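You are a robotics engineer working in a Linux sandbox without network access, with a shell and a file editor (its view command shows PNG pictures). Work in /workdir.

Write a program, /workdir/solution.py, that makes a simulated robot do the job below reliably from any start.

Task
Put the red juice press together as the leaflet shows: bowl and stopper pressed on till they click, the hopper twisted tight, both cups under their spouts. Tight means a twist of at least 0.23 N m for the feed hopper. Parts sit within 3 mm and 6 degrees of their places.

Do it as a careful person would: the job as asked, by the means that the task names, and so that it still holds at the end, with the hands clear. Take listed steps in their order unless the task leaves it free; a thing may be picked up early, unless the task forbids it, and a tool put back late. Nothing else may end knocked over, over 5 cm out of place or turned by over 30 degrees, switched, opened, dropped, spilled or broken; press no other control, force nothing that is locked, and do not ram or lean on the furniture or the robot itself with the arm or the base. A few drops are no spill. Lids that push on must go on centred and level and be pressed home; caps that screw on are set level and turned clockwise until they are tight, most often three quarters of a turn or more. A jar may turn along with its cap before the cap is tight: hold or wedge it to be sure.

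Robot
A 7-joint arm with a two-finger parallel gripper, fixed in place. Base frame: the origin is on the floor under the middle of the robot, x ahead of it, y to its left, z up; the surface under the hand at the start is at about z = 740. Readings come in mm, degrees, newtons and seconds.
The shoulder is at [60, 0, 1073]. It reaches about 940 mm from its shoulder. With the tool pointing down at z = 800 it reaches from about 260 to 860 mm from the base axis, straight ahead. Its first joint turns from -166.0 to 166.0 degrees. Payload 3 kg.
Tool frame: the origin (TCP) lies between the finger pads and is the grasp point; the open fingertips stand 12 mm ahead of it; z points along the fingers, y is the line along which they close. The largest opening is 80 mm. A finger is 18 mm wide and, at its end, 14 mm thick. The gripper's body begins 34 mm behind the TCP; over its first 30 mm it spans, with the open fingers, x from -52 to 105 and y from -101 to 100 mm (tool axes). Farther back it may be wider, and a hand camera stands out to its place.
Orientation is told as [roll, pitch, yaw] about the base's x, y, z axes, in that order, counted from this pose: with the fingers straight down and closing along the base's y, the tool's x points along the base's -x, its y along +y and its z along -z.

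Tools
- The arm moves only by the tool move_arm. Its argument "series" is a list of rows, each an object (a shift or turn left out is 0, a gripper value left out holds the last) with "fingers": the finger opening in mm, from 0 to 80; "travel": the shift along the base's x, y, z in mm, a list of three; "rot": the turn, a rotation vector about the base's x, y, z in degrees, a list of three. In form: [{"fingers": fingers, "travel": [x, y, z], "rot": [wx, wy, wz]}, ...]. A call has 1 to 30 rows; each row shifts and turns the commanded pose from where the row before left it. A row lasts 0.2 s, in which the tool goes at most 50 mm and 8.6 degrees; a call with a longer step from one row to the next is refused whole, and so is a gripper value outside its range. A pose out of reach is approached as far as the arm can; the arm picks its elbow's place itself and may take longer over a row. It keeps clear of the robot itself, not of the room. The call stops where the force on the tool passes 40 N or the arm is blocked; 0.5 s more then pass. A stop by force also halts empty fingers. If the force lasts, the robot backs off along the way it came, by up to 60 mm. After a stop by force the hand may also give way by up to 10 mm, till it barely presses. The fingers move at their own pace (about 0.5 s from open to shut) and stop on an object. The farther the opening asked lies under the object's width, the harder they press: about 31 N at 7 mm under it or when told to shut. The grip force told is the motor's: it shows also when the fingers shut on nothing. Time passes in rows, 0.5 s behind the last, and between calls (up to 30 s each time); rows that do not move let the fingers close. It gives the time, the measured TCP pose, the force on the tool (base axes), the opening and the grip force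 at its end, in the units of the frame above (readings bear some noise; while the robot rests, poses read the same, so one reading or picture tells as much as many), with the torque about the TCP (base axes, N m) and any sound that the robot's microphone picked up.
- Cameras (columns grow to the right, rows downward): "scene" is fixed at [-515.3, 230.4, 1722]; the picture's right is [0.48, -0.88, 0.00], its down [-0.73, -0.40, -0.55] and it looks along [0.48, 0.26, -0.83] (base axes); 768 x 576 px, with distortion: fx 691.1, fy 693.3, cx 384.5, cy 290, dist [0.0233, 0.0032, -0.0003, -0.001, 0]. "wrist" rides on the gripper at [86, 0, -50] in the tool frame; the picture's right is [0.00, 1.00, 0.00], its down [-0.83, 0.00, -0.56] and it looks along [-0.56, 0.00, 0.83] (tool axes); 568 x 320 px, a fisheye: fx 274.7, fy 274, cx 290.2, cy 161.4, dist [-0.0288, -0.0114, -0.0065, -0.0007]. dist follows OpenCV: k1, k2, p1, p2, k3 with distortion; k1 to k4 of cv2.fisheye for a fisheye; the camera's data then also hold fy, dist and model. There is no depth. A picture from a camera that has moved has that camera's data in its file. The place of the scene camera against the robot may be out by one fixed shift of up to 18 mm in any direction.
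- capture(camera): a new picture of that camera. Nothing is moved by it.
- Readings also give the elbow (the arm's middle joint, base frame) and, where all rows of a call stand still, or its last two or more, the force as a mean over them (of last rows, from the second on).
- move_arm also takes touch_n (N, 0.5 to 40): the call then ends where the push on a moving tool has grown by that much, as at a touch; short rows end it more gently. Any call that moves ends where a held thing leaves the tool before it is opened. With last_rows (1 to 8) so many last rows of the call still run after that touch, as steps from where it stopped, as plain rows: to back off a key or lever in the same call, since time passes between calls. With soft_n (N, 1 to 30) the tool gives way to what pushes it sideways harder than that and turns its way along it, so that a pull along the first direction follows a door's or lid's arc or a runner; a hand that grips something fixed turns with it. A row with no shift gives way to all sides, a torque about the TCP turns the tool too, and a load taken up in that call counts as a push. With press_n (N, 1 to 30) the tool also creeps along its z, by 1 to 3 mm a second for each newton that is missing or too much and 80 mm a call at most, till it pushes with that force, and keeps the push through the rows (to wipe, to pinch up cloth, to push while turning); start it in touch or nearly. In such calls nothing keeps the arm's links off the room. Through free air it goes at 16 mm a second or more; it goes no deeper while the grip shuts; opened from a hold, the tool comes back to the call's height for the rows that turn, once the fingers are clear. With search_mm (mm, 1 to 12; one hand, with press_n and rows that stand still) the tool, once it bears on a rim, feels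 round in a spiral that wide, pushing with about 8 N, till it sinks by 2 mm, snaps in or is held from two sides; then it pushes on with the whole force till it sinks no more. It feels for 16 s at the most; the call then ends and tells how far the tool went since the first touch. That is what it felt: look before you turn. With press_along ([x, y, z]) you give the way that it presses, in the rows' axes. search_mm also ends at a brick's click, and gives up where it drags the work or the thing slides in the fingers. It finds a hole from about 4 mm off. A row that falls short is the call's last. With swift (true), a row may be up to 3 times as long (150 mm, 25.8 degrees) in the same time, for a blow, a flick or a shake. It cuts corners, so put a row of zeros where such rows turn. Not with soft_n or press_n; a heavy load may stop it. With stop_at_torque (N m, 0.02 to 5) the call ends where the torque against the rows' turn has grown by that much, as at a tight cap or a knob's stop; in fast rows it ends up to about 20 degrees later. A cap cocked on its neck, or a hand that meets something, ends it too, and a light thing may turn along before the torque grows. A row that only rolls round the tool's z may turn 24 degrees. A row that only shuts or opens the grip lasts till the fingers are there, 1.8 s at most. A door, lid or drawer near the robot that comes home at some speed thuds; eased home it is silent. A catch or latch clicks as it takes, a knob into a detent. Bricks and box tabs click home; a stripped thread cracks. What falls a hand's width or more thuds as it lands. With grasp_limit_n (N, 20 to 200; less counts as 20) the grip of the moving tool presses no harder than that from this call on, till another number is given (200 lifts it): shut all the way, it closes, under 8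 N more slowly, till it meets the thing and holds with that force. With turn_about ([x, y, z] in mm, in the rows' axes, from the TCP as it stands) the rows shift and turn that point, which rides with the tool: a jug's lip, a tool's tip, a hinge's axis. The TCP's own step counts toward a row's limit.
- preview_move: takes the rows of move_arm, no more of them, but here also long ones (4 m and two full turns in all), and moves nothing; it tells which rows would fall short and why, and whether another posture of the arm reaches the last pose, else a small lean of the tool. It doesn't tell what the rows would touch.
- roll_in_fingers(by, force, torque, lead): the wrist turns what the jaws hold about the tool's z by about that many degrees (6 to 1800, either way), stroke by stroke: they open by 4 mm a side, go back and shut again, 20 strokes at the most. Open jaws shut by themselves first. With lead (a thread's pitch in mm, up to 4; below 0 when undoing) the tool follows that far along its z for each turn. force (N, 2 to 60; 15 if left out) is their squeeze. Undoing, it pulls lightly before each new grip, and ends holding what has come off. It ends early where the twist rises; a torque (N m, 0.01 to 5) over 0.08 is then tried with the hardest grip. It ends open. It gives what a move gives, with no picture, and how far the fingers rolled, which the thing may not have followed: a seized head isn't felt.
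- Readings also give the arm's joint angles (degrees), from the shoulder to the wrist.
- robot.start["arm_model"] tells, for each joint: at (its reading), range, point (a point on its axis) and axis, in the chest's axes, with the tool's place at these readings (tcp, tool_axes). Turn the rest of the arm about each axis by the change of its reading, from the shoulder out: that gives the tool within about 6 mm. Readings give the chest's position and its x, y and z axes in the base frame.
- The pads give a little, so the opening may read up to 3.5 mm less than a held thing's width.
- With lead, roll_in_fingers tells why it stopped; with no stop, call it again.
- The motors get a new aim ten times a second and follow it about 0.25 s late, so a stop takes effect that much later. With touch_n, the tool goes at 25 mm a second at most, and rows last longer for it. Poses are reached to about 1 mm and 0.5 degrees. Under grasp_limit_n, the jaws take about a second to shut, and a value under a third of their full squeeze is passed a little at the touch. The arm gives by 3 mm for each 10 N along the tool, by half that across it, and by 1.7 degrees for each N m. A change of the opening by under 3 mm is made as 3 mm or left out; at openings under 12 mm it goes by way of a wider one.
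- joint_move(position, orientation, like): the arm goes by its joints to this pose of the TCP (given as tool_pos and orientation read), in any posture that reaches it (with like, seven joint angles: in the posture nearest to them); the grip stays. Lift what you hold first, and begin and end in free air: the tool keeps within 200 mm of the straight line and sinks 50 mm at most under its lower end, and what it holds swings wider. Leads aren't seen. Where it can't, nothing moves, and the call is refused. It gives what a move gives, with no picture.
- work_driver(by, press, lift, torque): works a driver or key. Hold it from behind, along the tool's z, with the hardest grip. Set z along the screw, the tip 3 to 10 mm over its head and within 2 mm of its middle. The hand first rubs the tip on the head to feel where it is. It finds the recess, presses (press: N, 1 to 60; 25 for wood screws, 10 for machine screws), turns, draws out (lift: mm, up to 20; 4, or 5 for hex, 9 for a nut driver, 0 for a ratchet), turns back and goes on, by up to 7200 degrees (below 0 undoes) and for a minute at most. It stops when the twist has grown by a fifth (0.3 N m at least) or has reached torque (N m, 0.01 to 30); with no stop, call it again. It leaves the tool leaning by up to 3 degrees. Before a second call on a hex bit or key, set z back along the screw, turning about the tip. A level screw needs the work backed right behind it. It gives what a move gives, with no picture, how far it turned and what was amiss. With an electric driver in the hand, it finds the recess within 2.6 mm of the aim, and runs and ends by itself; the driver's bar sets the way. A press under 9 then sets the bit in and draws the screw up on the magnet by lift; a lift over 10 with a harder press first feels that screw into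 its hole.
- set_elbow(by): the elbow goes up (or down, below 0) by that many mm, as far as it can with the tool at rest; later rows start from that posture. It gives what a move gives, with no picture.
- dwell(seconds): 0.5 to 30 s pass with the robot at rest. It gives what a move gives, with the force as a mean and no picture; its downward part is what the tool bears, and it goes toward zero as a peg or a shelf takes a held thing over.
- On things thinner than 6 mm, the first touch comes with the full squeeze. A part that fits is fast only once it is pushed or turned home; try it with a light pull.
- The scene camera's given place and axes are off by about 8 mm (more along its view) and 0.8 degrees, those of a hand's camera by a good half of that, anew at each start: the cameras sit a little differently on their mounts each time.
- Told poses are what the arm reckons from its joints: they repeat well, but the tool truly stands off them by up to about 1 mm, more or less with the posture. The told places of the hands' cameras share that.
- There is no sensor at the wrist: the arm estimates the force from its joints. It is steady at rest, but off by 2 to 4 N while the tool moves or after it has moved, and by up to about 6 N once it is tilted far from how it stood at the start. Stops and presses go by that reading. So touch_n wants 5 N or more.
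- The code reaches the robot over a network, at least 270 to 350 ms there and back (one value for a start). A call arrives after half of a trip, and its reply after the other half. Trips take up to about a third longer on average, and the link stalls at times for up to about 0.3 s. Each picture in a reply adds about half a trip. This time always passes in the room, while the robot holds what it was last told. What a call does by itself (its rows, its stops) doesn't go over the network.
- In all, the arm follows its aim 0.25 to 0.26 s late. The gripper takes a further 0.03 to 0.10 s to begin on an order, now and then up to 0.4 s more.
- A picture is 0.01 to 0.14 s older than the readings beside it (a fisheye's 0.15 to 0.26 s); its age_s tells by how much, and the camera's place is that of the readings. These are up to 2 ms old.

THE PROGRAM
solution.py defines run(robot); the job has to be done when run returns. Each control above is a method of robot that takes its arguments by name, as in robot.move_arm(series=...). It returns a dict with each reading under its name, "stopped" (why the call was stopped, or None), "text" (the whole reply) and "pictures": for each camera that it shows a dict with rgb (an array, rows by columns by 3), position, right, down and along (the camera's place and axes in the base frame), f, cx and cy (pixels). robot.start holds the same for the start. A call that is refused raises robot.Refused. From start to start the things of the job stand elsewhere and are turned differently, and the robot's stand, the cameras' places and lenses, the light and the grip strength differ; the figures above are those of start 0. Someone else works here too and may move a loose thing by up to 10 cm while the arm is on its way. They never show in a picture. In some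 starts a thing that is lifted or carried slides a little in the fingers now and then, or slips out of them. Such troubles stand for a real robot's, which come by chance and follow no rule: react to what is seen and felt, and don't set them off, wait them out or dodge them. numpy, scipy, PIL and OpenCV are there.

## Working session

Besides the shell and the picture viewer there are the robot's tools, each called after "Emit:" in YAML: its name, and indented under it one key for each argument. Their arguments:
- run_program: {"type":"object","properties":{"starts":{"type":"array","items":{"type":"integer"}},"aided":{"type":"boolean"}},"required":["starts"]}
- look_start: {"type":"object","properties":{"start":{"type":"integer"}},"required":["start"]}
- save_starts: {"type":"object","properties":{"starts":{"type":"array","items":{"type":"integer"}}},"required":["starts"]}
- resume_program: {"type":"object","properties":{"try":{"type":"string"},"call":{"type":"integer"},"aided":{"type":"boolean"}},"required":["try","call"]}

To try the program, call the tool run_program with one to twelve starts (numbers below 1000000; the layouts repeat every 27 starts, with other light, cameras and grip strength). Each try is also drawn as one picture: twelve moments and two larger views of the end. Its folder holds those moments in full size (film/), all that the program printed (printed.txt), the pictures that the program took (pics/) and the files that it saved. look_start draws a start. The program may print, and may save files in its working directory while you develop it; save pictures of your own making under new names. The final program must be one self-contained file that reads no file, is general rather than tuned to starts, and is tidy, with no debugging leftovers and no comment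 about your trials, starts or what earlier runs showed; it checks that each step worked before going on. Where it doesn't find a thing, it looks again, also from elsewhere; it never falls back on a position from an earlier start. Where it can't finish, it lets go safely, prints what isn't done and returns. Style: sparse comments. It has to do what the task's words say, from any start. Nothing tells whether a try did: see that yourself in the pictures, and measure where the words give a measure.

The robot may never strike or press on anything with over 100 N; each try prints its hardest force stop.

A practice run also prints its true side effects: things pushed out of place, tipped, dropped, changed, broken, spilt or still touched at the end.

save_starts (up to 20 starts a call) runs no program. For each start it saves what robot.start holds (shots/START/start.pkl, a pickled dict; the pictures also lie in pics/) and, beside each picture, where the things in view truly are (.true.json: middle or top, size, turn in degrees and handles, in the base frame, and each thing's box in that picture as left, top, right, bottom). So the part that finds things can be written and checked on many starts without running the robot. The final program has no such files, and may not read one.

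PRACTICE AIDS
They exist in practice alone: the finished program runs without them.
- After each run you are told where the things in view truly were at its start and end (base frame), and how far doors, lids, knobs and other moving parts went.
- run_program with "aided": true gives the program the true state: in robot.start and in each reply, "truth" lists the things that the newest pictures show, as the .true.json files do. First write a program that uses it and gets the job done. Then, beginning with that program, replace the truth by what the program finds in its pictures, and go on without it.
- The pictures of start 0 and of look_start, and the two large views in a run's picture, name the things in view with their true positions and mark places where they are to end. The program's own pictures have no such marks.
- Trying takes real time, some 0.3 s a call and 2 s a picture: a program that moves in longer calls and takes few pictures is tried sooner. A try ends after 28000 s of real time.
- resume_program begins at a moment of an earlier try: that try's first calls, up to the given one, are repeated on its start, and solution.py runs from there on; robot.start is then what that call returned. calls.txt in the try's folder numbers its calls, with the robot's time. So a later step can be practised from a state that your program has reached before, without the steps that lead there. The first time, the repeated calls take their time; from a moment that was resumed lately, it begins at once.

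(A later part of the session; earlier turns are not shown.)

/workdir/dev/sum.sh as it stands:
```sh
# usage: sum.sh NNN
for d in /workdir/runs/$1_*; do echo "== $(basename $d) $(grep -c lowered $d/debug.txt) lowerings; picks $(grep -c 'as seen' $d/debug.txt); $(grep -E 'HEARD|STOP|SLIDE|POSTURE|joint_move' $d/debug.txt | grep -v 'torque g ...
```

Emit:
run_program:
  starts: [135,146,147,148,149,150,151,152,162]
  aided: true

```text
start 135: the program ran to its end; ended at 1079 s after 555 calls; force stops 0; side effects: none; picture: runs/067_start135/film.png
truly, at the start (base frame, mm): juicer motor middle [65.0, 488.0, 804.0], turned 0.0 degrees; juice cup middle [-143.0, 318.0, 784.0], turned -90.0 degrees; pulp cup middle [472.0, 318.0, 784.0], turned 161.0 degrees; wiper cage middle [-259.0, 378.0, 782.0], turned 67.0 degrees; strainer basket middle [460.0, 453.0, 785.0], turned -175.0 degrees; auger middle [308.0, 397.0, 784.0], turned 94.0 degrees; pusher middle [273.0, 516.0, 788.0], turned -91.0 degrees; juicing bowl middle [-344.0, 583.0, 789.0], turned 87.0 degrees; feed hopper middle [457.0, 620.0, 785.0], turned -53.0 degrees; spout stopper middle [-110.0, 535.0, 759.0], turned 116.0 degrees; teal draining board middle [-252.0, 472.0, 744.0], turned -4.0 degrees; juicer leaflet middle [-114.0, 779.0, 873.0], turned -4.0 degrees
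truly, at the end (base frame, mm): juicer motor middle [26.0, 410.0, 804.0], turned 2.0 degrees; juice cup middle [-41.0, 353.0, 788.0], turned -8.0 degrees; pulp cup middle [95.0, 356.0, 788.0], turned 118.0 degrees; pusher middle [24.0, 436.0, 968.0], turned -122.0 degrees; juicing bowl middle [25.0, 425.0, 879.0], turned 2.0 degrees; feed hopper middle [25.0, 437.0, 949.0], turned -94.0 degrees; spout stopper middle [-24.0, 374.0, 868.0], turned -160.0 degrees; white draining board middle [374.0, 448.0, 744.0], turned -2.0 degrees
juice cup: the arm fell short
The juice press is assembled.

start 146: the program ran to its end; ended at 894 s after 527 calls; force stops 0; side effects: none; picture: runs/067_start146/film.png
truly, at the start (base frame, mm): juicer motor middle [248.0, 583.0, 804.0], turned 40.0 degrees; juice cup middle [-74.0, 665.0, 784.0], turned -1.0 degrees; pulp cup middle [286.0, 262.0, 782.0], turned -101.0 degrees; wiper cage middle [-75.0, 824.0, 782.0], turned -55.0 degrees; strainer basket middle [523.0, 216.0, 785.0], turned -49.0 degrees; auger middle [359.0, 350.0, 784.0], turned 98.0 degrees; pusher middle [451.0, 500.0, 788.0], turned -101.0 degrees; juicing bowl middle [69.0, 850.0, 789.0], turned -55.0 degrees; feed hopper middle [595.0, 353.0, 785.0], turned 162.0 degrees; spout stopper middle [-16.0, 731.0, 759.0], turned 94.0 degrees; white draining board middle [460.0, 344.0, 744.0], turned -46.0 degrees
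truly, at the end (base frame, mm): juicer motor middle [248.0, 583.0, 804.0], turned 40.0 degrees; juice cup middle [232.0, 498.0, 788.0], turned -145.0 degrees; pulp cup middle [336.0, 585.0, 788.0], turned 148.0 degrees; pusher middle [230.0, 602.0, 968.0], turned -108.0 degrees; juicing bowl middle [238.0, 595.0, 879.0], turned 40.0 degrees; feed hopper middle [231.0, 604.0, 949.0], turned -60.0 degrees; spout stopper middle [231.0, 524.0, 868.0], turned -46.0 degrees; white draining board middle [460.0, 344.0, 744.0], turned -46.0 degrees; juicer leaflet middle [333.0, 942.0, 873.0], turned -39.0 degrees
auger: it slipped out of the fingers
hopper: it slipped out of the fingers
The juice press is assembled.

start 147: the program ran to its end; ended at 976 s after 551 calls; force stops 0; side effects: none; picture: runs/067_start147/film.png
truly, at the start (base frame, mm): juicer motor middle [537.0, 553.0, 804.0], turned -43.0 degrees; juice cup middle [222.0, 543.0, 784.0], turned 143.0 degrees; pulp cup middle [597.0, 259.0, 784.0], turned -140.0 degrees; wiper cage middle [189.0, 718.0, 782.0], turned -45.0 degrees; strainer basket middle [699.0, 164.0, 785.0], turned -140.0 degrees; auger middle [589.0, 376.0, 784.0], turned -133.0 degrees; pusher middle [674.0, 450.0, 788.0], turned 137.0 degrees; juicing bowl middle [333.0, 809.0, 789.0], turned -6.0 degrees; feed hopper middle [830.0, 368.0, 785.0], turned 163.0 degrees; spout stopper middle [75.0, 788.0, 751.0], turned -6.0 degrees
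truly, at the end (base frame, mm): juicer motor middle [536.0, 553.0, 804.0], turned -43.0 degrees; juice cup middle [449.0, 560.0, 788.0], turned -17.0 degrees; pulp cup middle [548.0, 467.0, 788.0], turned -38.0 degrees; pusher middle [555.0, 572.0, 968.0], turned 77.0 degrees; juicing bowl middle [547.0, 565.0, 879.0], turned -43.0 degrees; feed hopper middle [555.0, 573.0, 949.0], turned 122.0 degrees; spout stopper middle [476.0, 563.0, 868.0], turned -167.0 degrees; white draining board middle [692.0, 304.0, 744.0], turned -46.0 degrees
pulp cup: it has moved
The juice press is assembled.

start 148: the program ran to its end; ended at 798 s after 453 calls; force stops 0; side effects: none; picture: runs/067_start148/film.png
truly, at the start (base frame, mm): juicer motor middle [453.0, 539.0, 804.0], turned -48.0 degrees; juice cup middle [182.0, 551.0, 784.0], turned 142.0 degrees; pulp cup middle [434.0, 262.0, 784.0], turned -171.0 degrees; wiper cage middle [96.0, 756.0, 782.0], turned -107.0 degrees; strainer basket middle [585.0, 219.0, 785.0], turned 95.0 degrees; auger middle [555.0, 343.0, 784.0], turned -45.0 degrees; pusher middle [638.0, 403.0, 788.0], turned -109.0 degrees; juicing bowl middle [313.0, 799.0, 789.0], turned -126.0 degrees; feed hopper middle [802.0, 314.0, 783.0], turned -103.0 degrees; spout stopper middle [371.0, 698.0, 759.0], turned -147.0 degrees; white draining board middle [622.0, 304.0, 744.0], turned -45.0 degrees
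truly, at the end (base frame, mm): juicer motor middle [453.0, 539.0, 804.0], turned -48.0 degrees; juice cup middle [367.0, 553.0, 788.0], turned -105.0 degrees; pulp cup middle [459.0, 452.0, 788.0], turned 44.0 degrees; pusher middle [473.0, 558.0, 968.0], turned -144.0 degrees; juicing bowl middle [464.0, 550.0, 879.0], turned -48.0 degrees; feed hopper middle [473.0, 558.0, 949.0], turned -7.0 degrees; spout stopper middle [393.0, 554.0, 868.0], turned -108.0 degrees; white draining board middle [622.0, 304.0, 744.0], turned -45.0 degrees
The juice press is assembled.

start 149: the program ran to its end; ended at 820 s after 460 calls; force stops 0; side effects: none; picture: runs/067_start149/film.png
truly, at the start (base frame, mm): juicer motor middle [462.0, 499.0, 804.0], turned -138.0 degrees; juice cup middle [237.0, 506.0, 784.0], turned 102.0 degrees; pulp cup middle [474.0, 246.0, 784.0], turned -141.0 degrees; wiper cage middle [143.0, 653.0, 782.0], turned -180.0 degrees; strainer basket middle [622.0, 192.0, 785.0], turned 164.0 degrees; auger middle [550.0, 348.0, 784.0], turned 46.0 degrees; pusher middle [654.0, 395.0, 788.0], turned -42.0 degrees; juicing bowl middle [247.0, 808.0, 789.0], turned -56.0 degrees; feed hopper middle [804.0, 273.0, 785.0], turned 58.0 degrees; spout stopper middle [319.0, 677.0, 759.0], turned 42.0 degrees; white draining board middle [652.0, 274.0, 744.0], turned -42.0 degrees
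truly, at the end (base frame, mm): juicer motor middle [462.0, 499.0, 804.0], turned -138.0 degrees; juice cup middle [476.0, 586.0, 788.0], turned 50.0 degrees; pulp cup middle [375.0, 494.0, 788.0], turned 8.0 degrees; pusher middle [481.0, 479.0, 968.0], turned -2.0 degrees; juicing bowl middle [472.0, 488.0, 879.0], turned -138.0 degrees; feed hopper middle [480.0, 479.0, 949.0], turned -146.0 degrees; spout stopper middle [476.0, 559.0, 868.0], turned -116.0 degrees; teal draining board middle [237.0, 691.0, 744.0], turned -42.0 degrees
The juice press is assembled.

start 150: the program ran to its end; ended at 1838 s after 1037 calls; force stops 0; side effects: none; picture: runs/067_start150/film.png
truly, at the start (base frame, mm): juicer motor middle [320.0, 550.0, 804.0], turned -46.0 degrees; juice cup middle [-18.0, 649.0, 784.0], turned 39.0 degrees; pulp cup middle [534.0, 461.0, 784.0], turned 44.0 degrees; wiper cage middle [-65.0, 778.0, 782.0], turned -125.0 degrees; strainer basket middle [540.0, 133.0, 782.0], turned -139.0 degrees; auger middle [477.0, 228.0, 784.0], turned -13.0 degrees; pusher middle [491.0, 398.0, 788.0], turned 39.0 degrees; juicing bowl middle [182.0, 772.0, 789.0], turned 17.0 degrees; feed hopper middle [615.0, 259.0, 785.0], turned 43.0 degrees; spout stopper middle [40.0, 612.0, 759.0], turned -28.0 degrees; white draining board middle [481.0, 304.0, 744.0], turned -45.0 degrees
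truly, at the end (base frame, mm): juicer motor middle [320.0, 550.0, 804.0], turned -46.0 degrees; juice cup middle [233.0, 562.0, 788.0], turned -123.0 degrees; pulp cup middle [327.0, 463.0, 788.0], turned -165.0 degrees; pusher middle [339.0, 569.0, 968.0], turned -128.0 degrees; juicing bowl middle [331.0, 561.0, 879.0], turned -46.0 degrees; feed hopper middle [339.0, 569.0, 949.0], turned 163.0 degrees; spout stopper middle [259.0, 563.0, 868.0], turned 95.0 degrees; juicer leaflet middle [364.0, 926.0, 873.0], turned -53.0 degrees; teal draining board middle [45.0, 747.0, 744.0], turned -54.0 degrees
pulp cup: it slipped out of the fingers
The juice press is assembled.

start 151: the program ran to its end; ended at 772 s after 453 calls; force stops 0; side effects: none; picture: runs/067_start151/film.png
truly, at the start (base frame, mm): juicer motor middle [406.0, 442.0, 804.0], turned -46.0 degrees; juice cup middle [124.0, 428.0, 781.0], turned -79.0 degrees; pulp cup middle [405.0, 134.0, 781.0], turned -15.0 degrees; wiper cage middle [71.0, 617.0, 782.0], turned -131.0 degrees; strainer basket middle [621.0, 97.0, 785.0], turned 172.0 degrees; auger middle [493.0, 264.0, 784.0], turned -113.0 degrees; pusher middle [620.0, 313.0, 788.0], turned 88.0 degrees; juicing bowl middle [208.0, 754.0, 789.0], turned -151.0 degrees; feed hopper middle [788.0, 233.0, 783.0], turned 149.0 degrees; spout stopper middle [317.0, 618.0, 759.0], turned -149.0 degrees; teal draining board middle [183.0, 634.0, 744.0], turned -45.0 degrees
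truly, at the end (base frame, mm): juicer motor middle [406.0, 442.0, 804.0], turned -46.0 degrees; juice cup middle [318.0, 453.0, 788.0], turned -52.0 degrees; pulp cup middle [413.0, 355.0, 788.0], turned -89.0 degrees; pusher middle [424.0, 461.0, 968.0], turned -116.0 degrees; juicing bowl middle [417.0, 453.0, 879.0], turned -46.0 degrees; feed hopper middle [425.0, 461.0, 949.0], turned -171.0 degrees; spout stopper middle [345.0, 455.0, 868.0], turned -167.0 degrees; white draining board middle [598.0, 204.0, 744.0], turned -45.0 degrees
The juice press is assembled.

start 152: the program ran to its end; ended at 1559 s after 857 calls; force stops 0; side effects: none; picture: runs/067_start152/film.png
truly, at the start (base frame, mm): juicer motor middle [476.0, -371.0, 804.0], turned 136.0 degrees; juice cup middle [514.0, -168.0, 784.0], turned -49.0 degrees; pulp cup middle [222.0, -373.0, 781.0], turned -57.0 degrees; wiper cage middle [727.0, -10.0, 781.0], turned 174.0 degrees; strainer basket middle [151.0, -651.0, 785.0], turned -157.0 degrees; auger middle [264.0, -476.0, 784.0], turned -3.0 degrees; pusher middle [400.0, -587.0, 788.0], turned -71.0 degrees; juicing bowl middle [816.0, -209.0, 789.0], turned -122.0 degrees; feed hopper middle [330.0, -757.0, 785.0], turned 27.0 degrees; spout stopper middle [668.0, -377.0, 751.0], turned -163.0 degrees; teal draining board middle [689.0, -173.0, 744.0], turned -128.0 degrees
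truly, at the end (base frame, mm): juicer motor middle [476.0, -371.0, 804.0], turned 136.0 degrees; juice cup middle [564.0, -378.0, 788.0], turned 27.0 degrees; pulp cup middle [465.0, -284.0, 788.0], turned 66.0 degrees; pusher middle [457.0, -391.0, 968.0], turned -54.0 degrees; juicing bowl middle [465.0, -382.0, 879.0], turned 137.0 degrees; feed hopper middle [457.0, -391.0, 949.0], turned 107.0 degrees; spout stopper middle [537.0, -381.0, 868.0], turned 155.0 degrees; teal draining board middle [689.0, -173.0, 744.0], turned -128.0 degrees; juicer leaflet middle [868.0, -505.0, 873.0], turned -127.0 degrees
stopper: the grasp did not take
stopper: the grasp did not take
stopper: it slipped out of the fingers
stopper: it slipped out of the fingers
The juice press is assembled.

start 162: the program ran to its end; ended at 887 s after 473 calls; force stops 0; side effects: none; picture: runs/067_start162/film.png
truly, at the start (base frame, mm): juicer motor middle [65.0, 488.0, 804.0], turned 0.0 degrees; juice cup middle [-143.0, 318.0, 784.0], turned -90.0 degrees; pulp cup middle [472.0, 318.0, 784.0], turned 161.0 degrees; wiper cage middle [-259.0, 378.0, 782.0], turned 67.0 degrees; strainer basket middle [460.0, 453.0, 785.0], turned -175.0 degrees; auger middle [308.0, 397.0, 784.0], turned 94.0 degrees; pusher middle [273.0, 516.0, 788.0], turned -91.0 degrees; juicing bowl middle [-344.0, 583.0, 789.0], turned 87.0 degrees; feed hopper middle [457.0, 620.0, 785.0], turned -53.0 degrees; spout stopper middle [-110.0, 535.0, 759.0], turned 116.0 degrees; white draining board middle [374.0, 448.0, 744.0], turned -2.0 degrees
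truly, at the end (base frame, mm): juicer motor middle [65.0, 488.0, 804.0], turned 0.0 degrees; juice cup middle [-2.0, 433.0, 788.0], turned 88.0 degrees; pulp cup middle [133.0, 434.0, 788.0], turned -121.0 degrees; pusher middle [64.0, 516.0, 968.0], turned -156.0 degrees; juicing bowl middle [64.0, 504.0, 879.0], turned 0.0 degrees; feed hopper middle [64.0, 515.0, 949.0], turned -66.0 degrees; spout stopper middle [14.0, 453.0, 868.0], turned -139.0 degrees; white draining board middle [374.0, 447.0, 744.0], turned -2.0 degrees
pulp cup: it has moved
The juice press is assembled.
```

```bash
cd /workdir; sh dev/sum.sh 067; grep -E "motor|STOP|ELBOW|short|joint" runs/067_start135/debug.txt | cut -c1-170 | head -30
```

```text
== 067_start135 15 lowerings; picks 10;  STOP the arm was blocked (arm near the ro; HEARD snap 249; STOP the arm was blocked (arm near the ro; SLIDE pusher 478  tilt 0 z 1102.0; HEARD snap 541;
== 067_start146 10 lowerings; picks 11;  HEARD snap 155; SLIDE auger 268  tilt 0 z 784.0; HEARD thud 268; STOP the held thing left the tool; the co; SLIDE hopper 345  tilt 0 z 785.0; STOP the held thing left the tool; the co; HEARD snap 513;
== 067_start147 23 lowerings; picks 9;  SLIDE juice cup 75  tilt 0 z 788.0; HEARD snap 230; HEARD snap 538;
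== 067_start148 9 lowerings; picks 9;  HEARD snap 157; HEARD snap 439;
== 067_start149 15 lowerings; picks 9;  HEARD snap 156; HEARD snap 443;
== 067_start150 19 lowerings; picks 16;  SLIDE pulp cup 110  tilt 87 z 775.0; HEARD thud 110; STOP the held thing left the tool; the co; HEARD snap 270; HEARD pop 463; HEARD snap 516; HEARD pop 561; HEARD snap 614; HEARD snap 745; HEARD pop 794; HEARD pop 882; HEARD snap 892; HEARD snap 1021;
== 067_start151 10 lowerings; picks 9;  joint_move ; HEARD snap 163; HEARD snap 439;
== 067_start152 14 lowerings; picks 16;  HEARD snap 167; POSTURE  room 1 558; POSTURE  room 1 559; SLIDE stopper 600  tilt 72 z 758.0; HEARD thud 600; STOP the held thing left the tool; the co; SLIDE stopper 697  tilt 88 z 757.0; HEARD thud 697; STOP the held thing left the tool; the co; SLIDE stopper 835  tilt 0 z 897.0; HEARD snap 841;
== 067_start162 10 lowerings; picks 9;  HEARD snap 181; HEARD snap 459;
  [10 p4 9s c2] motor <[ 64.  516.  737.9] [ 0.  -0.   0.1] err[-0.9  1.  -2.1] tilt 0/0 yaw 0.1> 0.68 0.32
  [53 p19 69s c13] motor <[ 24.1 437.9 737.5] [ 0.  -0.   1.5] err[-1.2  0.9 -2.5] tilt 0/0 yaw -0.5> 0.69 0.31
    short: row 3, 4 (row 3: the arm would meet the robot's body; short by 30.0 mm and 10.0 degrees; another posture of the arm reaches the last pose)
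    short: row 3, 4 (row 3: the arm would meet the robot's body; short by 10.0 mm and 4.0 degrees; another posture of the arm reaches the last pose)
    short: row 3, 4 (row 3: the arm would meet the robot's body; short by 29.0 mm and 10.0 degrees; another posture of the arm reaches the last pose)
juice cup: the arm fell short
  [132 p38 236s c42] check motor <[ 24.3 436.6 739.4] [-0.  -0.   1.8] err[-0.9 -0.4 -0.6] tilt 0/0 yaw -0.2> 0.69
    STOP stopped in row 14: the arm was blocked (arm near the robot's body); the commanded pose is  140
    ELBOW [56.2, 28.4, 62.5, 125.8, -35.9, 46.0, 73.8] 141
    ELBOW [90.6, 17.8, 28.8, 123.8, -12.6, 41.2, 102.0] 143
    ELBOW [76.8, 22.5, 37.4, 126.4, -15.1, 34.0, -52.0] 149
  [162 p44 304s c49] motor <[ 24.  436.  739.5] [-0.  -0.   1.9] err[-1.1 -0.9 -0.5] tilt 0/0 yaw -0.1> 0.71 [-0.27 -0.52  0.02]
  [176 p47 329s c50] check motor <[ 24.4 436.5 739.4] [-0.  -0.   1.8] err[-0.8 -0.5 -0.6] tilt 0/0 yaw -0.2> 0.58
  [202 p53 382s c54] motor <[ 25.1 436.6 739.8] [-0.  -0.   1.6] err[-0.1 -0.4 -0.2] tilt 0/0 yaw -0.4> 0.79 [0.77 0.06 0.34]
  [216 p56 404s c55] check motor <[ 24.5 436.9 739.8] [-0.  -0.   1.8] err[-0.7 -0.1 -0.2] tilt 0/0 yaw -0.2> 0.55
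    ELBOW [102.7, 27.6, 23.0, 114.0, -20.8, 27.7, 14.0] 219
    ELBOW [106.8, 26.6, 17.9, 99.5, -9.7, 55.5, -26.8] 223
    ELBOW [110.0, 43.7, 17.7, 86.3, -9.0, 51.1, -78.7] 231
  [242 p62 458s c67] motor <[ 24.5 436.6 739.7] [-0.  -0.   1.8] err[-0.6 -0.4 -0.3] tilt 0/0 yaw -0.2> 0.61 [ 0.06 -0.22 -0.05]
  [261 p65 497s c68] check motor <[ 24.3 436.  739.5] [-0.  -0.   1.9] err[-0.8 -1.  -0.5] tilt 0/0 yaw -0.1> 0.50
    STOP stopped in row 26: the arm was blocked (arm near the robot's body); the commanded pose is  269
    ELBOW [54.2, 25.8, 70.2, 133.5, -17.7, 44.6, 17.4] 270
  [289 p71 570s c76] motor <[ 24.3 436.5 739.6] [-0.  -0.   1.7] err[-0.9 -0.5 -0.4] tilt 0/0 yaw -0.3> 0.57 [-0.03  0.51  0.11]
  [303 p74 598s c77] check motor <[ 24.6 436.6 739.7] [-0.  -0.   1.8] err[-0.6 -0.4 -0.3] tilt 0/0 yaw -0.2> 0.50
    ELBOW [25.8, 23.8, 27.3, 113.4, -32.5, 50.7, -65.4] 306
  [328 p80 646s c83] motor <[ 24.  436.8 739.8] [-0. -0.  2.] err[-1.1 -0.2 -0.2] tilt 0/0 yaw -0.0> 0.46 [-0.63  0.2   0.15]
  [342 p83 672s c84] check motor <[ 24.4 436.7 739.5] [-0.  -0.   1.8] err[-0.7 -0.3 -0.5] tilt 0/0 yaw -0.2> 0.47
  [367 p89 725s c92] motor <[ 24.  436.8 739.7] [-0.  -0.   1.9] err[-1.1 -0.2 -0.3] tilt 0/0 yaw -0.1> 0.41 [-0.4   0.07  0.16]
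  [382 p92 754s c93] check motor <[ 24.3 436.7 739.4] [-0.  -0.   1.8] err[-0.8 -0.3 -0.6] tilt 0/0 yaw -0.2> 0.46
  [407 p98 796s c98] motor <[ 24.2 436.5 739.4] [-0.  -0.   1.7] err[-0.9 -0.5 -0.6] tilt 0/0 yaw -0.3> 0.53 [-0.07 -0.25  0.08]
```

```bash
cd /workdir; grep -vE "lowered|check motor|aim|on press" runs/067_start150/debug.txt | cut -c1-190 | sed -n 14,110p
```

```text
    ELBOW [62.4, 27.2, 28.7, 115.1, 0.8, 35.6, -69.8] 50
    ELBOW [81.4, 48.6, 17.0, 71.0, -6.3, 74.4, -150.5] 54
  [55 p18 92s c27] locate juice cup <[-18.4 649.1 747.4] [-0.  0. -0.] err[-0.4  0.1 -0.6] tilt 0/0> 0.41
  [55 p18 92s c28] plan 49 0.00 10.00 <[-18.4 649.1 796.4] [175.9   0.7  10. ]> <[232.9 561.  800.2] [13.7  2.4 -9.7]>
  [60 p19 102s c28] before grasp juice cup <[-18.6 648.9 747.3] [ 0.  0. -0.] err[-0.6 -0.1 -0.7] tilt 0/0> 0.60 0.31 [-0.18 -0.26 -0.14]
  [60 p19 102s c28] grasp juice cup <[-18.4 649.  747.4] [-0.  0. -0.] err[-0.4 -0.  -0.6] tilt 0/0>
  [64 p19 109s c28] gripped 55.80 [1.2 2.4 1.2]
  [65 p20 109s c28] as seen juice cup <[-18.3 648.6 748.4] [-0.2 -0.4 -0. ] err[-0.6 -0.2  0.4] tilt 0/0> 0.49 [-0.66  0.23 -1.27]
  [71 p21 123s c29] inspect juice cup <[232.8 560.9 781.9] [  -0.1   -0.1 -162.3] err[-1.2 -0.1 -1.1] tilt 0/0> 0.47 0.47 [-0.27 -0.07  0.31]
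  [71 p21 123s c29] motor <[339.2 568.8 739.4] [  0.   -0.  -46.2] err[-0.3  0.1 -0.6] tilt 0/0 yaw -0.2> 0.55 [0.07 0.27 0.29]
  [73 p21 128s c29] inserted juice cup <[232.1 561.8 751.1] [  -0.1   -0.  -162.2] err[-0.8 -0.2 -0.9] tilt 0/0> -0.01
    ELBOW [91.2, 19.3, -19.5, 112.4, 8.5, 49.6, 88.9] 79
  [86 p24 144s c30] verify juice cup <[232.7 561.7 751. ] [ -0.    0.1 -46.3] err[-0.3 -0.3 -1. ] tilt 0/0> 0.27 True
    ELBOW [67.0, 27.9, -23.1, 107.8, 14.3, 47.0, 22.2] 95
  [96 p27 158s c33] locate pulp cup <[534.3 461.3 747.6] [-0.  0.  0.] err[ 0.3  0.3 -0.4] tilt 0/0> 0.34
  [96 p27 158s c34] plan 57 0.00 0.00 <[534.3 461.3 804.6] [26.1 -0.   0. ]> <[326.7 462.8 808.3] [58.7 -0.  -0. ]>
  [101 p28 166s c35] before grasp pulp cup <[534.2 461.5 747.1] [-0.  0.  0.] err[ 0.2  0.5 -0.9] tilt 0/0> 0.77 0.27 [-0.05  0.18 -0.49]
  [101 p28 166s c35] grasp pulp cup <[534.2 461.4 747.3] [ 0. -0.  0.] err[ 0.2  0.4 -0.7] tilt 0/0>
  [105 p28 174s c35] gripped 56.10 [1.4 1.6 1.1]
  [106 p29 174s c35] as seen pulp cup <[534.2 462.1 747. ] [0.1 0.  0. ] err[ 0.2  0.1 -1. ] tilt 0/0> 0.60 [-0.56  0.38 -0.22]
    SLIDE pulp cup 110 [-26.  -78.3 133.9] tilt 87 z 775.0
    HEARD thud 110
    STOP stopped in row 9: the held thing left the tool; the commanded pose is now the measured one 110
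pulp cup: it slipped out of the fingers
  [121 p32 200s c36] verify pulp cup <[324.3 465.3 758.8] [ -8.4 -22.2 -46. ] err[-127.9   37.2   17. ] tilt 23/87> 0.03 False
  [133 p36 218s c42] search pulp cup <[417.5 463.9 770. ] [63.3 57.8  3. ] err[ 0.5  0.1 -2.3] tilt 86/87> 0.27
    ELBOW [21.9, 21.5, 24.4, 119.7, -13.3, 41.7, -84.1] 139
    ELBOW [21.6, 26.9, 28.8, 112.7, -17.8, 44.8, -168.6] 143
  [144 p39 240s c45] locate pulp cup <[417.6 464.4 771. ] [64.4 57.9  2.8] err[ 0.4  0.4 -1.8] tilt 87/87> 0.29
  [144 p39 240s c47] plan 49 0.00 100.00 <[451.4 429.  774. ] [133.7  -9.7  -9.3]> <[ -7.3 642.2 775.9] [150.   -6.  -10.4]>
  [149 p40 253s c48] before grasp pulp cup <[417.2 464.3 771.2] [64.4 57.9  2.8] err[ 0.   0.3 -1.6] tilt 87/87> 0.36 0.19 [-0.39 -0.09  0.21]
  [149 p40 253s c48] grasp pulp cup <[417.6 464.4 770.9] [64.2 57.6  2.7] err[ 0.3  0.4 -1.8] tilt 86/87>
  [153 p40 260s c48] gripped 54.80 [1.8 3.5 0.9]
  [154 p41 260s c48] as seen pulp cup <[416.8 464.5 771.3] [64.3 57.6  2.8] err[-0.4  0.5 -1.4] tilt 86/87> 0.05 [-0.28  0.09 -0.64]
  [160 p42 276s c48] inspect pulp cup <[-50.7 666.2 804.8] [56.9 67.7 16.1] err[ 0.5  0.2 -2. ] tilt 88/89> 0.72 0.80 [-0.23 -0.49  0.21]
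    ELBOW [60.5, 29.2, 30.7, 114.7, -2.5, 34.9, -67.6] 171
    ELBOW [81.3, 49.5, 17.3, 71.0, -6.6, 73.6, -150.4] 175
  [176 p45 304s c51] locate pulp cup <[-51.5 666.5 771.9] [43.5 75.8  0.3] err[-0.2 -0.3 -1.5] tilt 87/88> 0.28
  [176 p45 304s c51] plan 64 0.00 40.00 <[  4.1 634.9 774.8] [-29.6  23.4  41.2]> <[-18.6 648.7 812. ] [150.   20.   34.6]>
  [182 p46 322s c52] before grasp pulp cup <[-51.8 667.  771.9] [43.5 75.8  0.3] err[-0.6  0.2 -1.5] tilt 87/88> 0.61 0.12 [-0.36  0.5   0.01]
  [182 p46 322s c52] grasp pulp cup <[-51.7 666.8 771.9] [43.6 75.9  0.2] err[-0.5 -0.  -1.6] tilt 88/88>
  [186 p46 329s c52] gripped 56.10 [1.7 2.8 0.8]
  [187 p47 329s c52] as seen pulp cup <[-51.6 666.7 772. ] [43.6 75.8  0.2] err[-0.3 -0.1 -1.3] tilt 87/87> 0.62 [ 0.27 -0.35  0.18]
  [193 p48 344s c52] inspect pulp cup <[-17.9 648.6 778.2] [ -0.3  -0.2 180. ] err[-1.   0.5  0.2] tilt 0/1> 0.64 0.66 [-0.45  0.1  -0.15]
    ELBOW [105.9, 29.9, -13.5, 101.3, 26.0, 53.2, 70.6] 207
  [208 p51 368s c55] locate pulp cup <[-16.8 648.8 747.2] [ 0. -0. -0.] err[ 0.2 -0.2 -0.8] tilt 0/0> 0.39
  [208 p51 368s c56] plan 49 0.00 5.00 <[-16.8 648.8 796.2] [175.    0.4   5. ]> <[326.9 462.7 800.2] [118.6   4.4   2.4]>
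  [213 p52 380s c56] before grasp pulp cup <[-16.8 648.5 747.2] [ 0. -0. -0.] err[ 0.2 -0.5 -0.8] tilt 0/0> 0.76 0.25 [-0.07 -0.25 -0.07]
  [213 p52 380s c56] grasp pulp cup <[-16.8 648.6 747.2] [ 0.  0. -0.] err[ 0.2 -0.4 -0.8] tilt 0/0>
  [217 p52 387s c56] gripped 55.10 [ 0.5  2.2 -1.3]
  [218 p53 387s c56] as seen pulp cup <[-16.9 647.7 747.6] [-0.2  0.1 -0.1] err[-0.8 -0.2 -0.4] tilt 0/0> 0.53 [0.04 0.3  0.25]
  [224 p54 400s c56] inspect pulp cup <[326.9 462.4 783.4] [  0.2   0.  -56.3] err[-0.1  0.3 -0.6] tilt 0/0> 0.73 0.78 [0.06 0.24 0.14]
  [224 p54 400s c56] motor <[339.1 568.5 739.2] [  0.   -0.  -46.4] err[-0.5 -0.1 -0.8] tilt 0/0 yaw -0.4> 0.52 [-0.33  0.04 -0.  ]
  [226 p54 405s c56] inserted pulp cup <[327.  462.6 751.8] [  0.1   0.  -56.8] err[-0.   0.5 -0.2] tilt 0/0> 0.58
  [239 p57 427s c58] verify pulp cup <[327.1 462.5 750.6] [  0.2  -0.  -46.4] err[ 0.   0.4 -1.4] tilt 0/0> 0.26 True
  [248 p60 438s c65] locate bowl <[178.5 782.9 747.8] [-0.   0.  17.4] err[-0.2  0.4 -0.2] tilt 0/0 yaw 0.4> 0.25
  [248 p60 438s c66] plan 74 0.00 5.00 <[178.4 782.4 827.8] [73.7  4.8 -1.4]> <[338.8 568.5 917.4] [ 9.9  0.9 -4.9]>
  [252 p61 451s c67] before grasp bowl <[178.4 783.4 747.4] [-0.   0.  17.4] err[-0.3  0.9 -0.6] tilt 0/0 yaw 0.4> 0.51 0.25 [-0.14  0.45 -0.39]
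  [252 p61 451s c67] grasp bowl <[178.5 783.  747.6] [-0.   0.  17.3] err[-0.2  0.5 -0.4] tilt 0/0 yaw 0.3>
  [256 p61 463s c67] gripped 75.60 [0.7 3.8 1. ]
  [257 p62 463s c67] as seen bowl <[178.1 783.3 747.6] [-0.2  0.1 17.3] err[-0.6  0.9 -0.4] tilt 0/0 yaw 0.3> 0.42 [-0.08  0.37  0.54]
  [263 p63 473s c68] inspect bowl <[338.9 568.6 891.8] [ -0.2   0.1 -46.5] err[ 0.   1.1 -0.2] tilt 0/0 yaw -0.5> 0.45 0.46 [ 0.23 -0.15 -0.16]
  [263 p63 473s c68] motor <[339.  568.9 739.4] [  0.   -0.  -46.4] err[-0.5  0.2 -0.6] tilt 0/0 yaw -0.4> 0.58 [-0.27  0.27 -0.02]
    HEARD snap 270
  [270 p63 491s c68] pressed 917.90 [ 2.   3.2 17.9] True 3.75 631.67
  [271 p63 492s c68] inserted bowl <[339.7 569.  837.8] [  0.3  -0.  -46.4] err[ 0.6  1.2 -0.2] tilt 0/0 yaw -0.4> 0.44
  [282 p66 507s c71] verify bowl <[339.  568.5 837.3] [ -0.1   0.1 -46.4] err[ 0.1  0.9 -0.7] tilt 0/0 yaw -0.4> 0.26 True
  [291 p69 518s c75] locate wiper cage <[-64.8 778.  747.2] [ 0. -0. -0.] err[ 0.2 -0.  -0.8] tilt 0/0> 0.47
  [291 p69 518s c76] plan 62 0.00 10.00 <[-63.9 777.9 814.1] [176.5   0.6  10. ]> <[340.  568.7 909.1] [-166.3   -2.4    9.7]>
  [296 p70 529s c76] before grasp wiper cage <[-65.3 777.6 746.9] [ 0. -0. -0.] err[-0.3 -0.4 -1.1] tilt 0/0> 0.74 0.26 [-0.53 -0.39 -0.21]
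  [296 p70 529s c76] grasp wiper cage <[-65.  777.8 747.2] [ 0. -0. -0.] err[ 0.  -0.2 -0.8] tilt 0/0>
  [300 p70 541s c76] gripped 66.30 [ 1.3  1.7 -0.4]
  [301 p71 541s c76] as seen wiper cage <[-65.8 777.5 747.3] [ 0.   0.3 -0.1] err[-0.6 -0.5 -0.7] tilt 0/0> 0.62 [-0.96  0.34  0.49]
  [307 p72 552s c77] inspect wiper cage <[338.9 568.9 943.5] [ 0.2 -0.3 17.2] err[ 0.7 -0.2 -0.5] tilt 0/0> 0.56 0.57 [ 0.15  0.14 -0.03]
  [307 p72 552s c77] motor <[339.9 568.7 739.2] [  0.   -0.  -46.2] err[ 0.4 -0.  -0.8] tilt 0/0 yaw -0.2> 0.58 [0.76 0.15 0.08]
  [310 p72 562s c77] inserted wiper cage <[338.7 568.8 845.2] [ 0.4 -0.1 17.5] err[ 0.7  0.6 -0.8] tilt 0/0> 3.07
  [321 p75 577s c79] verify wiper cage <[338.5 568.9 842.6] [ -0.   -0.1 -46.3] err[ 0.5 -0.1 -0.4] tilt 0/0> 0.29 True
  [330 p78 588s c82] locate strainer <[535.7 138.  744. ] [ 6.8  6.7 -0. ] err[-0.   0.7 -1.5] tilt 10/9> 0.49
  [330 p78 588s c83] plan 69 0.00 10.00 <[543.8 130.  815.5] [-59.9  -1.9   1.7]> <[339.8 568.3 914.6] [178.7   0.2  10. ]>
  [335 p79 598s c83] before grasp strainer <[535.9 138.1 744.2] [ 6.8  6.7 -0. ] err[ 0.3  0.8 -1.3] tilt 10/9> 0.70 0.29 [0.28 0.1  0.24]
  [335 p79 598s c83] grasp strainer <[535.9 137.9 744. ] [ 6.7  6.7 -0. ] err[ 0.2  0.6 -1.6] tilt 9/9>
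  [339 p79 609s c83] gripped 51.20 [1.2 1.7 1.1]
  [340 p80 609s c83] as seen strainer <[535.6 138.  744. ] [6.8 6.8 0.1] err[ 0.   0.6 -1.5] tilt 10/9> 0.68 [ 0.29  0.46 -0.12]
  [346 p81 622s c84] inspect strainer <[338.5 567.6 943.4] [  -0.3   -0.1 -121.4] err[-0.3 -0.3 -1.6] tilt 0/1> 0.58 0.60 [-0.03 -0.26 -0.44]
  [346 p81 622s c84] motor <[339.9 568.4 739.1] [  0.   -0.  -46.2] err[ 0.4 -0.2 -0.9] tilt 0/0 yaw -0.2> 0.52 [ 0.73  0.09 -0.03]
  [353 p81 639s c84] inserted strainer <[338.2 569.2 842. ] [   0.1    0.2 -121.1] err[ 0.2  0.1 -1. ] tilt 0/0> -0.11
  [364 p84 653s c86] verify strainer <[338.4 569.  841.8] [  0.5  -0.3 -46.3] err[ 0.1 -0.3 -1.3] tilt 1/0> 0.23 True
  [373 p87 670s c91] locate auger <[477.2 228.2 747.3] [ 0.  -0.   9.5] err[ 0.2  0.2 -0.7] tilt 0/0> 0.41
  [373 p87 670s c91] plan 66 0.00 0.00 <[477.2 228.2 817.3] [-144.6    0.    -0. ]> <[339.  568.2 920.1] [-31.3   0.   -0. ]>
  [377 p88 679s c92] before grasp auger <[476.9 228.  747. ] [ 0.  -0.   9.5] err[-0.1  0.  -1. ] tilt 0/0> 0.61 0.29 [-0.22 -0.2  -0.32]
  [377 p88 679s c92] grasp auger <[477.1 228.2 747.2] [0.  0.  6.1] err[ 0.1  0.2 -0.8] tilt 0/0>
  [381 p88 686s c92] gripped 13.50 [ 0.7  2.2 -0.6]
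  [382 p89 686s c92] as seen auger <[477.5 227.8 746.8] [-0.2 -0.1  6. ] err[ 0.4 -0.1 -1.2] tilt 0/0> 0.59 [0.46 0.11 0.64]
  [389 p90 701s c92] inspect auger <[339.1 567.9 944.8] [ -0.8  -0.3 122.6] err[ 0.7 -0.1 -0.2] tilt 1/0> 0.58 0.60 [ 0.62 -0.51  0.22]
  [389 p90 701s c92] motor <[338.8 568.7 739.2] [  0.   -0.  -46.5] err[-0.8  0.1 -0.8] tilt 0/0 yaw -0.5> 0.44 [-0.22  0.44  0.07]
  [392 p90 711s c92] twisted <[339.6 568.  928. ] [-7.4  0.3  0.4]> [ 2.8  3.6 -2.2] [0.05, 0.12, 0.33] None
  [393 p90 713s c92] twisted <[339.5 567.9 922.3] [-16.7   0.4   0.3]> [3.4 7.8 2.9] [-0.26, 0.23, 0.4] None
```

```bash
cd /workdir; grep -vE "check motor|aim|on press|ELBOW|locate|grasp|as seen|plan|\] motor" runs/067_start150/debug.txt | cut -c1-175 | awk '/p9[5-9]|p1[0-9][0-9]|HEARD/' | tail -n +3 | head -120
```

```text
  [425 p97 759s c97] gripped 48.80 [ 1.4  2.3 -0.6]
  [432 p99 771s c98] inspect hopper <[339.3 568.7 945.5] [  -0.2   -0.1 -161.2] err[ 0.4 -0.3 -0.5] tilt 0/0> 0.74 0.77 [-0.09 -0.03  0.13]
  [434 p99 775s c98] lowered 5.78 [ 2.5  0.8 -1.2] False
  [434 p99 775s c98] inserted hopper <[339.2 568.6 916.9] [  -0.2   -0.1 -161.2] err[ 1.3 -0.3 -0.1] tilt 0/0> 5.78
  [446 p102 791s c99] verify hopper <[339.2 568.5 913.5] [  0.   -0.1 -46.3] err[ 0.1 -0.5 -1.5] tilt 0/0> 0.58 True
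  [450 p103 800s c100] hopper hopper <[340.1 568.4 914.3] [  0.   -0.  -46.3] err[ 1.1 -0.6 -0.7] tilt 0/0> 0.74 0.00
  [453 p104 805s c100] centre 0.03 0.73
  [457 p104 812s c100] pressed 954.60 [ 2.2 -1.  17.6] False 0.07 632.50
    HEARD pop 463
  [463 p104 820s c100] gripped 48.20 [ 1.7  1.7 16.2] [-0.19, 0.11, 0.2] [ 0.54 -0.05 43.47]
  [480 p108 845s c102] bowl bowl <[339.3 568.4 836.8] [  0.   -0.  -46.3] err[ 0.3  0.8 -1.2] tilt 0/0 yaw -0.3>
  [485 p109 854s c102] hopper hopper <[338.5 568.2 914.1] [  0.   -0.  -46.3] err[-0.5 -0.8  0.1] tilt 0/0> 0.72 0.00
  [488 p110 858s c102] centre 0.04 0.75
  [493 p110 867s c102] pressed 954.60 [ 1.5  2.8 17.4] False 3.17 631.83
  [500 p110 876s c102] gripped 48.50 [ 1.5  2.3 16.9] [-0.12, 0.42, 0.2] [-0.09 -0.04 43.66]
  [501 p110 879s c102] twisted <[339.1 568.5 953.3] [38.8  0.3 -0.3]> [3.  0.2 5.5] [-0.15, -0.14, 0.22] None
  [515 p110 899s c103] pressed 953.00 [ 0.9  0.4 25.4] False 0.75 631.06
    HEARD snap 516
  [516 p110 905s c103] twisted <[339.5 568.8 954.7] [88.3  0.5 -0.1]> [-1.5  0.2 31.3] [-0.33, 0.33, -0.18] None
  [532 p114 928s c104] bowl bowl <[339.2 568.4 836.9] [  0.   -0.  -46.7] err[ 0.2 -0.1 -1.1] tilt 0/0 yaw 0.3>
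  [537 p115 936s c105] hopper hopper <[339.9 568.1 914.3] [  0.   -0.  -46.3] err[-0.1  0.1 -0.7] tilt 0/0> 0.72 0.00
  [540 p116 940s c105] centre 0.51 0.69
  [542 p117 942s c105] centre 0.52 0.69
  [544 p118 943s c105] centre -0.73 0.70
  [551 p118 954s c105] pressed 955.00 [ 1.9  2.7 18.3] False 3.26 631.91
  [558 p118 963s c105] gripped 48.80 [-0.7  1.2 17.4] [-0.49, 0.04, 0.22] [ 0.33  0.08 43.92]
  [559 p118 969s c105] twisted <[339.4 568.4 952.5] [105.9   0.3  -0. ]> [ 1.7 -5.7 11.4] [-0.05, 0.2, 0.23] None
  [560 p118 976s c105] twisted <[339.4 568.4 952.2] [94.   0.3 -0.1]> [ 0.8 -1.5 10.4] [-0.01, 0.08, 0.3] None
    HEARD pop 561
  [561 p118 986s c105] twisted <[338.7 569.5 951.7] [82.2  0.3 -0.1]> [ 2.3 -1.   8.7] [0.04, 0.33, 0.56] None
  [577 p122 1010s c107] bowl bowl <[338.7 569.3 836.7] [  0.   -0.  -48.3] err[ 0.5 -0.  -1.3] tilt 0/0 yaw -0.3>
  [582 p123 1021s c107] hopper hopper <[337.9 569.2 911.2] [  0.   -0.  -46.3] err[-0.1  0.2 -0.8] tilt 0/0> 0.68 0.00
  [585 p124 1026s c107] centre 0.37 0.73
  [590 p124 1034s c107] pressed 951.40 [ 0.6 -1.2 18.7] False -0.81 632.25
  [597 p124 1043s c107] gripped 47.90 [ 2.8  1.2 18.9] [-0.37, -0.07, 0.22] [-0.38  0.58 40.46]
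  [612 p124 1064s c107] pressed 951.50 [-1.  -0.7 23.7] False -1.07 631.89
    HEARD snap 614
  [614 p124 1076s c107] twisted <[339.4 569.  954.6] [159.4   0.3   0.4]> [-5.9 -4.6 29.4] [-0.31, 0.28, -0.17] None
  [631 p128 1100s c109] bowl bowl <[339.2 568.5 837. ] [  0.   -0.  -46.3] err[ 0.3 -0.1 -1. ] tilt 0/0 yaw -0.3>
  [636 p129 1112s c109] hopper hopper <[340.  568.4 914.3] [  0.   -0.  -46.2] err[ 1.  -0.6 -0.7] tilt 0/0> 0.73 0.00
  [639 p130 1117s c109] centre 0.01 0.70
  [644 p130 1125s c109] pressed 954.80 [ 0.7  0.2 15.6] False 0.49 632.40
  [651 p130 1134s c109] gripped 47.90 [ 0.8 -0.1 16.8] [-0.48, 0.36, 0.19] [ 0.39 -0.   44.02]
  [652 p130 1140s c109] twisted <[339.3 568.7 952.7] [106.    0.   -0.1]> [-1.3 -2.6 11.1] [-0.37, 0.05, 0.26] None
  [653 p130 1147s c109] twisted <[339.3 568.7 952.3] [94.1  0.  -0. ]> [ 2.2 -2.5  9.6] [-0.48, 0.4, 0.36] None
  [654 p130 1157s c109] twisted <[339.3 568.7 951.9] [82.  0. -0.]> [-0.1 -3.3 11.5] [-0.34, 0.04, 0.63] None
  [655 p130 1160s c109] twisted <[339.3 568.7 951.8] [78.8  0.  -0. ]> [2.8 3.8 0.3] [-0.33, 0.18, 0.42] stopped in row 12: the torque 
  [656 p130 1161s c109] twisted <[339.3 568.7 951.8] [78.8  0.  -0. ]> [2.6 3.2 0.3] [-0.33, 0.18, 0.45] stopped in row 4: the torque g
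  [676 p134 1195s c114] gripped 26.70 [ 2.   0.8 -0.2]
  [683 p136 1206s c114] inspect pusher <[ 338.6  569.6 1009.7] [  0.7   0.8 -64.2] err[-1.2 -0.1 -1.3] tilt 1/1> 0.53 0.69 [-0.49  1.03 -0.08]
  [685 p136 1214s c114] lowered 1.13 [0.3 1.3 0.1] True
  [685 p136 1214s c114] inserted pusher <[339.9 568.6 927.9] [  0.1  -0.2 -64.5] err[ 0.8 -0.4 -0.1] tilt 0/0> 1.13
  [696 p139 1228s c116] verify pusher <[339.5 568.9 927. ] [  0.2  -0.2 -46.3] err[ 0.4 -0.1 -1. ] tilt 0/0> 0.19 True
  [708 p143 1246s c118] bowl bowl <[339.3 568.7 836.8] [  0.   -0.  -46.4] err[ 0.4  0.1 -1.2] tilt 0/0 yaw -0.4>
  [727 p147 1279s c121] gripped 17.20 [ 1.6  3.  -1.5]
  [734 p149 1295s c121] inspect stopper <[259.  563.6 888.1] [ -0.3   0.4 118.9] err[ 0.  -0.3 -1.9] tilt 0/0> 0.68 0.68 [ 0.12  0.01 -0.  ]
  [736 p149 1302s c121] lowered 4.24 [3.5 2.4 0.2] True
  [737 p149 1305s c121] lowered 0.54 [ 1.8  4.  -0.5] True
  [743 p149 1312s c122] pressed 877.20 [ 0.5 -3.6 31.2] False -3.23 595.48
  [744 p149 1314s c122] inserted stopper <[259.8 563.2 855. ] [  0.4  -0.  119. ] err[ 0.8  0.1 -2. ] tilt 0/0> -0.76
    HEARD snap 745
  [758 p152 1336s c123] verify stopper <[259.2 563.2 855.1] [  0.1   0.4 -46.3] err[ 0.2  0.1 -0.9] tilt 0/0> 0.38 False
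  [770 p156 1352s c125] bowl bowl <[339.4 568.9 836.8] [  0.   -0.  -46.5] err[ 0.4  0.3 -1.2] tilt 0/0 yaw -0.5>
  [781 p159 1372s c127] verify stopper <[259.2 563.2 855. ] [  0.2   0.4 -46.3] err[ 0.2  0.1 -1. ] tilt 0/0> 0.37 False
  [792 p160 1399s c130] gripped 17.80 [2.3 4.5 0.8]
    HEARD pop 794
  [799 p162 1408s c130] inspect stopper <[258.9 563.8 888.7] [  0.1   0.1 -49.8] err[-1.1 -0.2 -1.3] tilt 0/0> 0.53 0.53 [0.07 0.07 0.04]
  [801 p162 1416s c130] lowered 4.85 [ 0.6  1.5 -0.2] True
  [801 p162 1416s c130] inserted stopper <[259.7 563.8 860.7] [  0.    0.1 -49.8] err[-0.3  0.8 -1.3] tilt 0/0> 4.85
  [813 p165 1432s c131] verify stopper <[258.8 563.5 855.9] [ -0.    0.2 -46.3] err[-0.2  0.5 -2.1] tilt 0/0> 0.46 False
  [823 p168 1447s c133] verify pusher <[339.5 568.5 927. ] [ -0.1  -0.3 -46.3] err[ 0.3 -0.3 -1. ] tilt 0/0> 0.16 True
  [831 p169 1463s c134] gripped 27.10 [ 1.9  1.5 -0.5]
  [838 p171 1476s c134] inspect pusher <[476.2 229.6 777.7] [   0.     0.3 -165.2] err[ 0.2 -0.5 -0.3] tilt 0/0> 0.52 0.53 [ 0.29  0.16 -0.54]
  [840 p171 1481s c134] lowered -0.33 [2.1 1.7 2.9] True
  [855 p175 1504s c136] bowl bowl <[339.3 568.8 836.5] [  0.   -0.  -46.5] err[ 0.3  0.2 -1.5] tilt 0/0 yaw -0.5>
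  [860 p176 1515s c136] hopper hopper <[338.6 568.4 911.3] [  0.   -0.  -46.3] err[-0.4 -0.6 -0.7] tilt 0/0> 0.68 0.00
  [863 p177 1519s c136] centre -0.13 0.76
  [867 p177 1527s c136] pressed 951.70 [-0.1 -1.1 16.3] False -1.03 632.18
  [874 p177 1536s c136] gripped 48.80 [ 0.7 -2.2 15.1] [0.21, 0.12, 0.19] [-0.31 -0.24 40.97]
    HEARD pop 882
  [890 p177 1558s c136] pressed 951.50 [ 1.4 -0.9 25.5] False -0.19 631.48
    HEARD snap 892
  [892 p177 1570s c136] twisted <[340.1 569.  954.7] [158.1   0.3   0.4]> [-4.9 -5.3 29. ] [-0.34, 0.29, -0.2] None
  [908 p181 1593s c138] bowl bowl <[339.4 568.4 837.4] [  0.   -0.  -46.5] err[ 0.5 -0.1 -0.6] tilt 0/0 yaw -0.5>
  [913 p182 1605s c138] hopper hopper <[339.9 568.7 914.3] [  0.   -0.  -46.3] err[ 0.9 -0.3 -0.7] tilt 0/0> 0.71 0.00
  [916 p183 1610s c138] centre 0.24 0.71
  [921 p183 1618s c138] pressed 954.70 [ 0.5  0.6 17.7] False 0.76 632.55
  [927 p183 1626s c138] gripped 48.50 [ 0.8 -0.2 18.5] [-0.44, 0.3, 0.21] [ 0.07  0.37 43.96]
  [928 p183 1632s c138] twisted <[339.3 568.9 952.7] [105.9  -0.1  -0.1]> [-0.3 -3.5 11.2] [-0.23, 0.2, 0.21] None
  [929 p183 1639s c138] twisted <[339.3 568.9 952.2] [93.8 -0.1 -0.1]> [-0.7 -4.2  9.5] [-0.3, 0.09, 0.31] None
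  [930 p183 1646s c138] twisted <[339.4 568.8 951.9] [82.3 -0.  -0.1]> [ 1.8 -0.5 11.9] [-0.29, 0.22, 0.39] None
  [931 p183 1649s c138] twisted <[339.4 568.8 951.9] [79.1 -0.  -0.1]> [1.1 1.6 0. ] [0.02, 0.04, 0.19] stopped in row 11: the torque 
  [932 p183 1650s c138] twisted <[339.4 568.8 951.8] [79.1 -0.  -0.1]> [1.  0.9 0.2] [0.02, 0.05, 0.15] stopped in row 3: the torque g
  [954 p187 1693s c141] gripped 27.10 [ 0.1  2.5 -1. ]
  [961 p189 1704s c142] inspect pusher <[ 339.6  569.1 1010.1] [ 0.3 -0.1 13.3] err[ 0.5 -0.1 -0.9] tilt 0/1> 0.61 0.69 [-0.51  0.75 -0.14]
  [963 p189 1712s c142] lowered 0.44 [1.4 2.2 0.1] True
  [963 p189 1712s c142] inserted pusher <[339.9 569.1 927.3] [ 0.2 -0.1 13.3] err[ 0.9 -0.  -0.7] tilt 0/0> 0.44
  [974 p192 1726s c143] verify pusher <[339.8 569.3 926.9] [  0.2  -0.3 -46.3] err[ 0.6  0.2 -1.1] tilt 0/0> 0.18 True
  [986 p196 1744s c145] bowl bowl <[339.4 568.9 836.7] [  0.   -0.  -46.4] err[ 0.5  0.3 -1.3] tilt 0/0 yaw -0.4>
  [997 p199 1764s c146] verify stopper <[259.4 563.2 856.2] [ -0.2  -0.1 -46.4] err[ 0.4  0.2 -1.8] tilt 0/0> 0.35 False
    HEARD snap 1021
```

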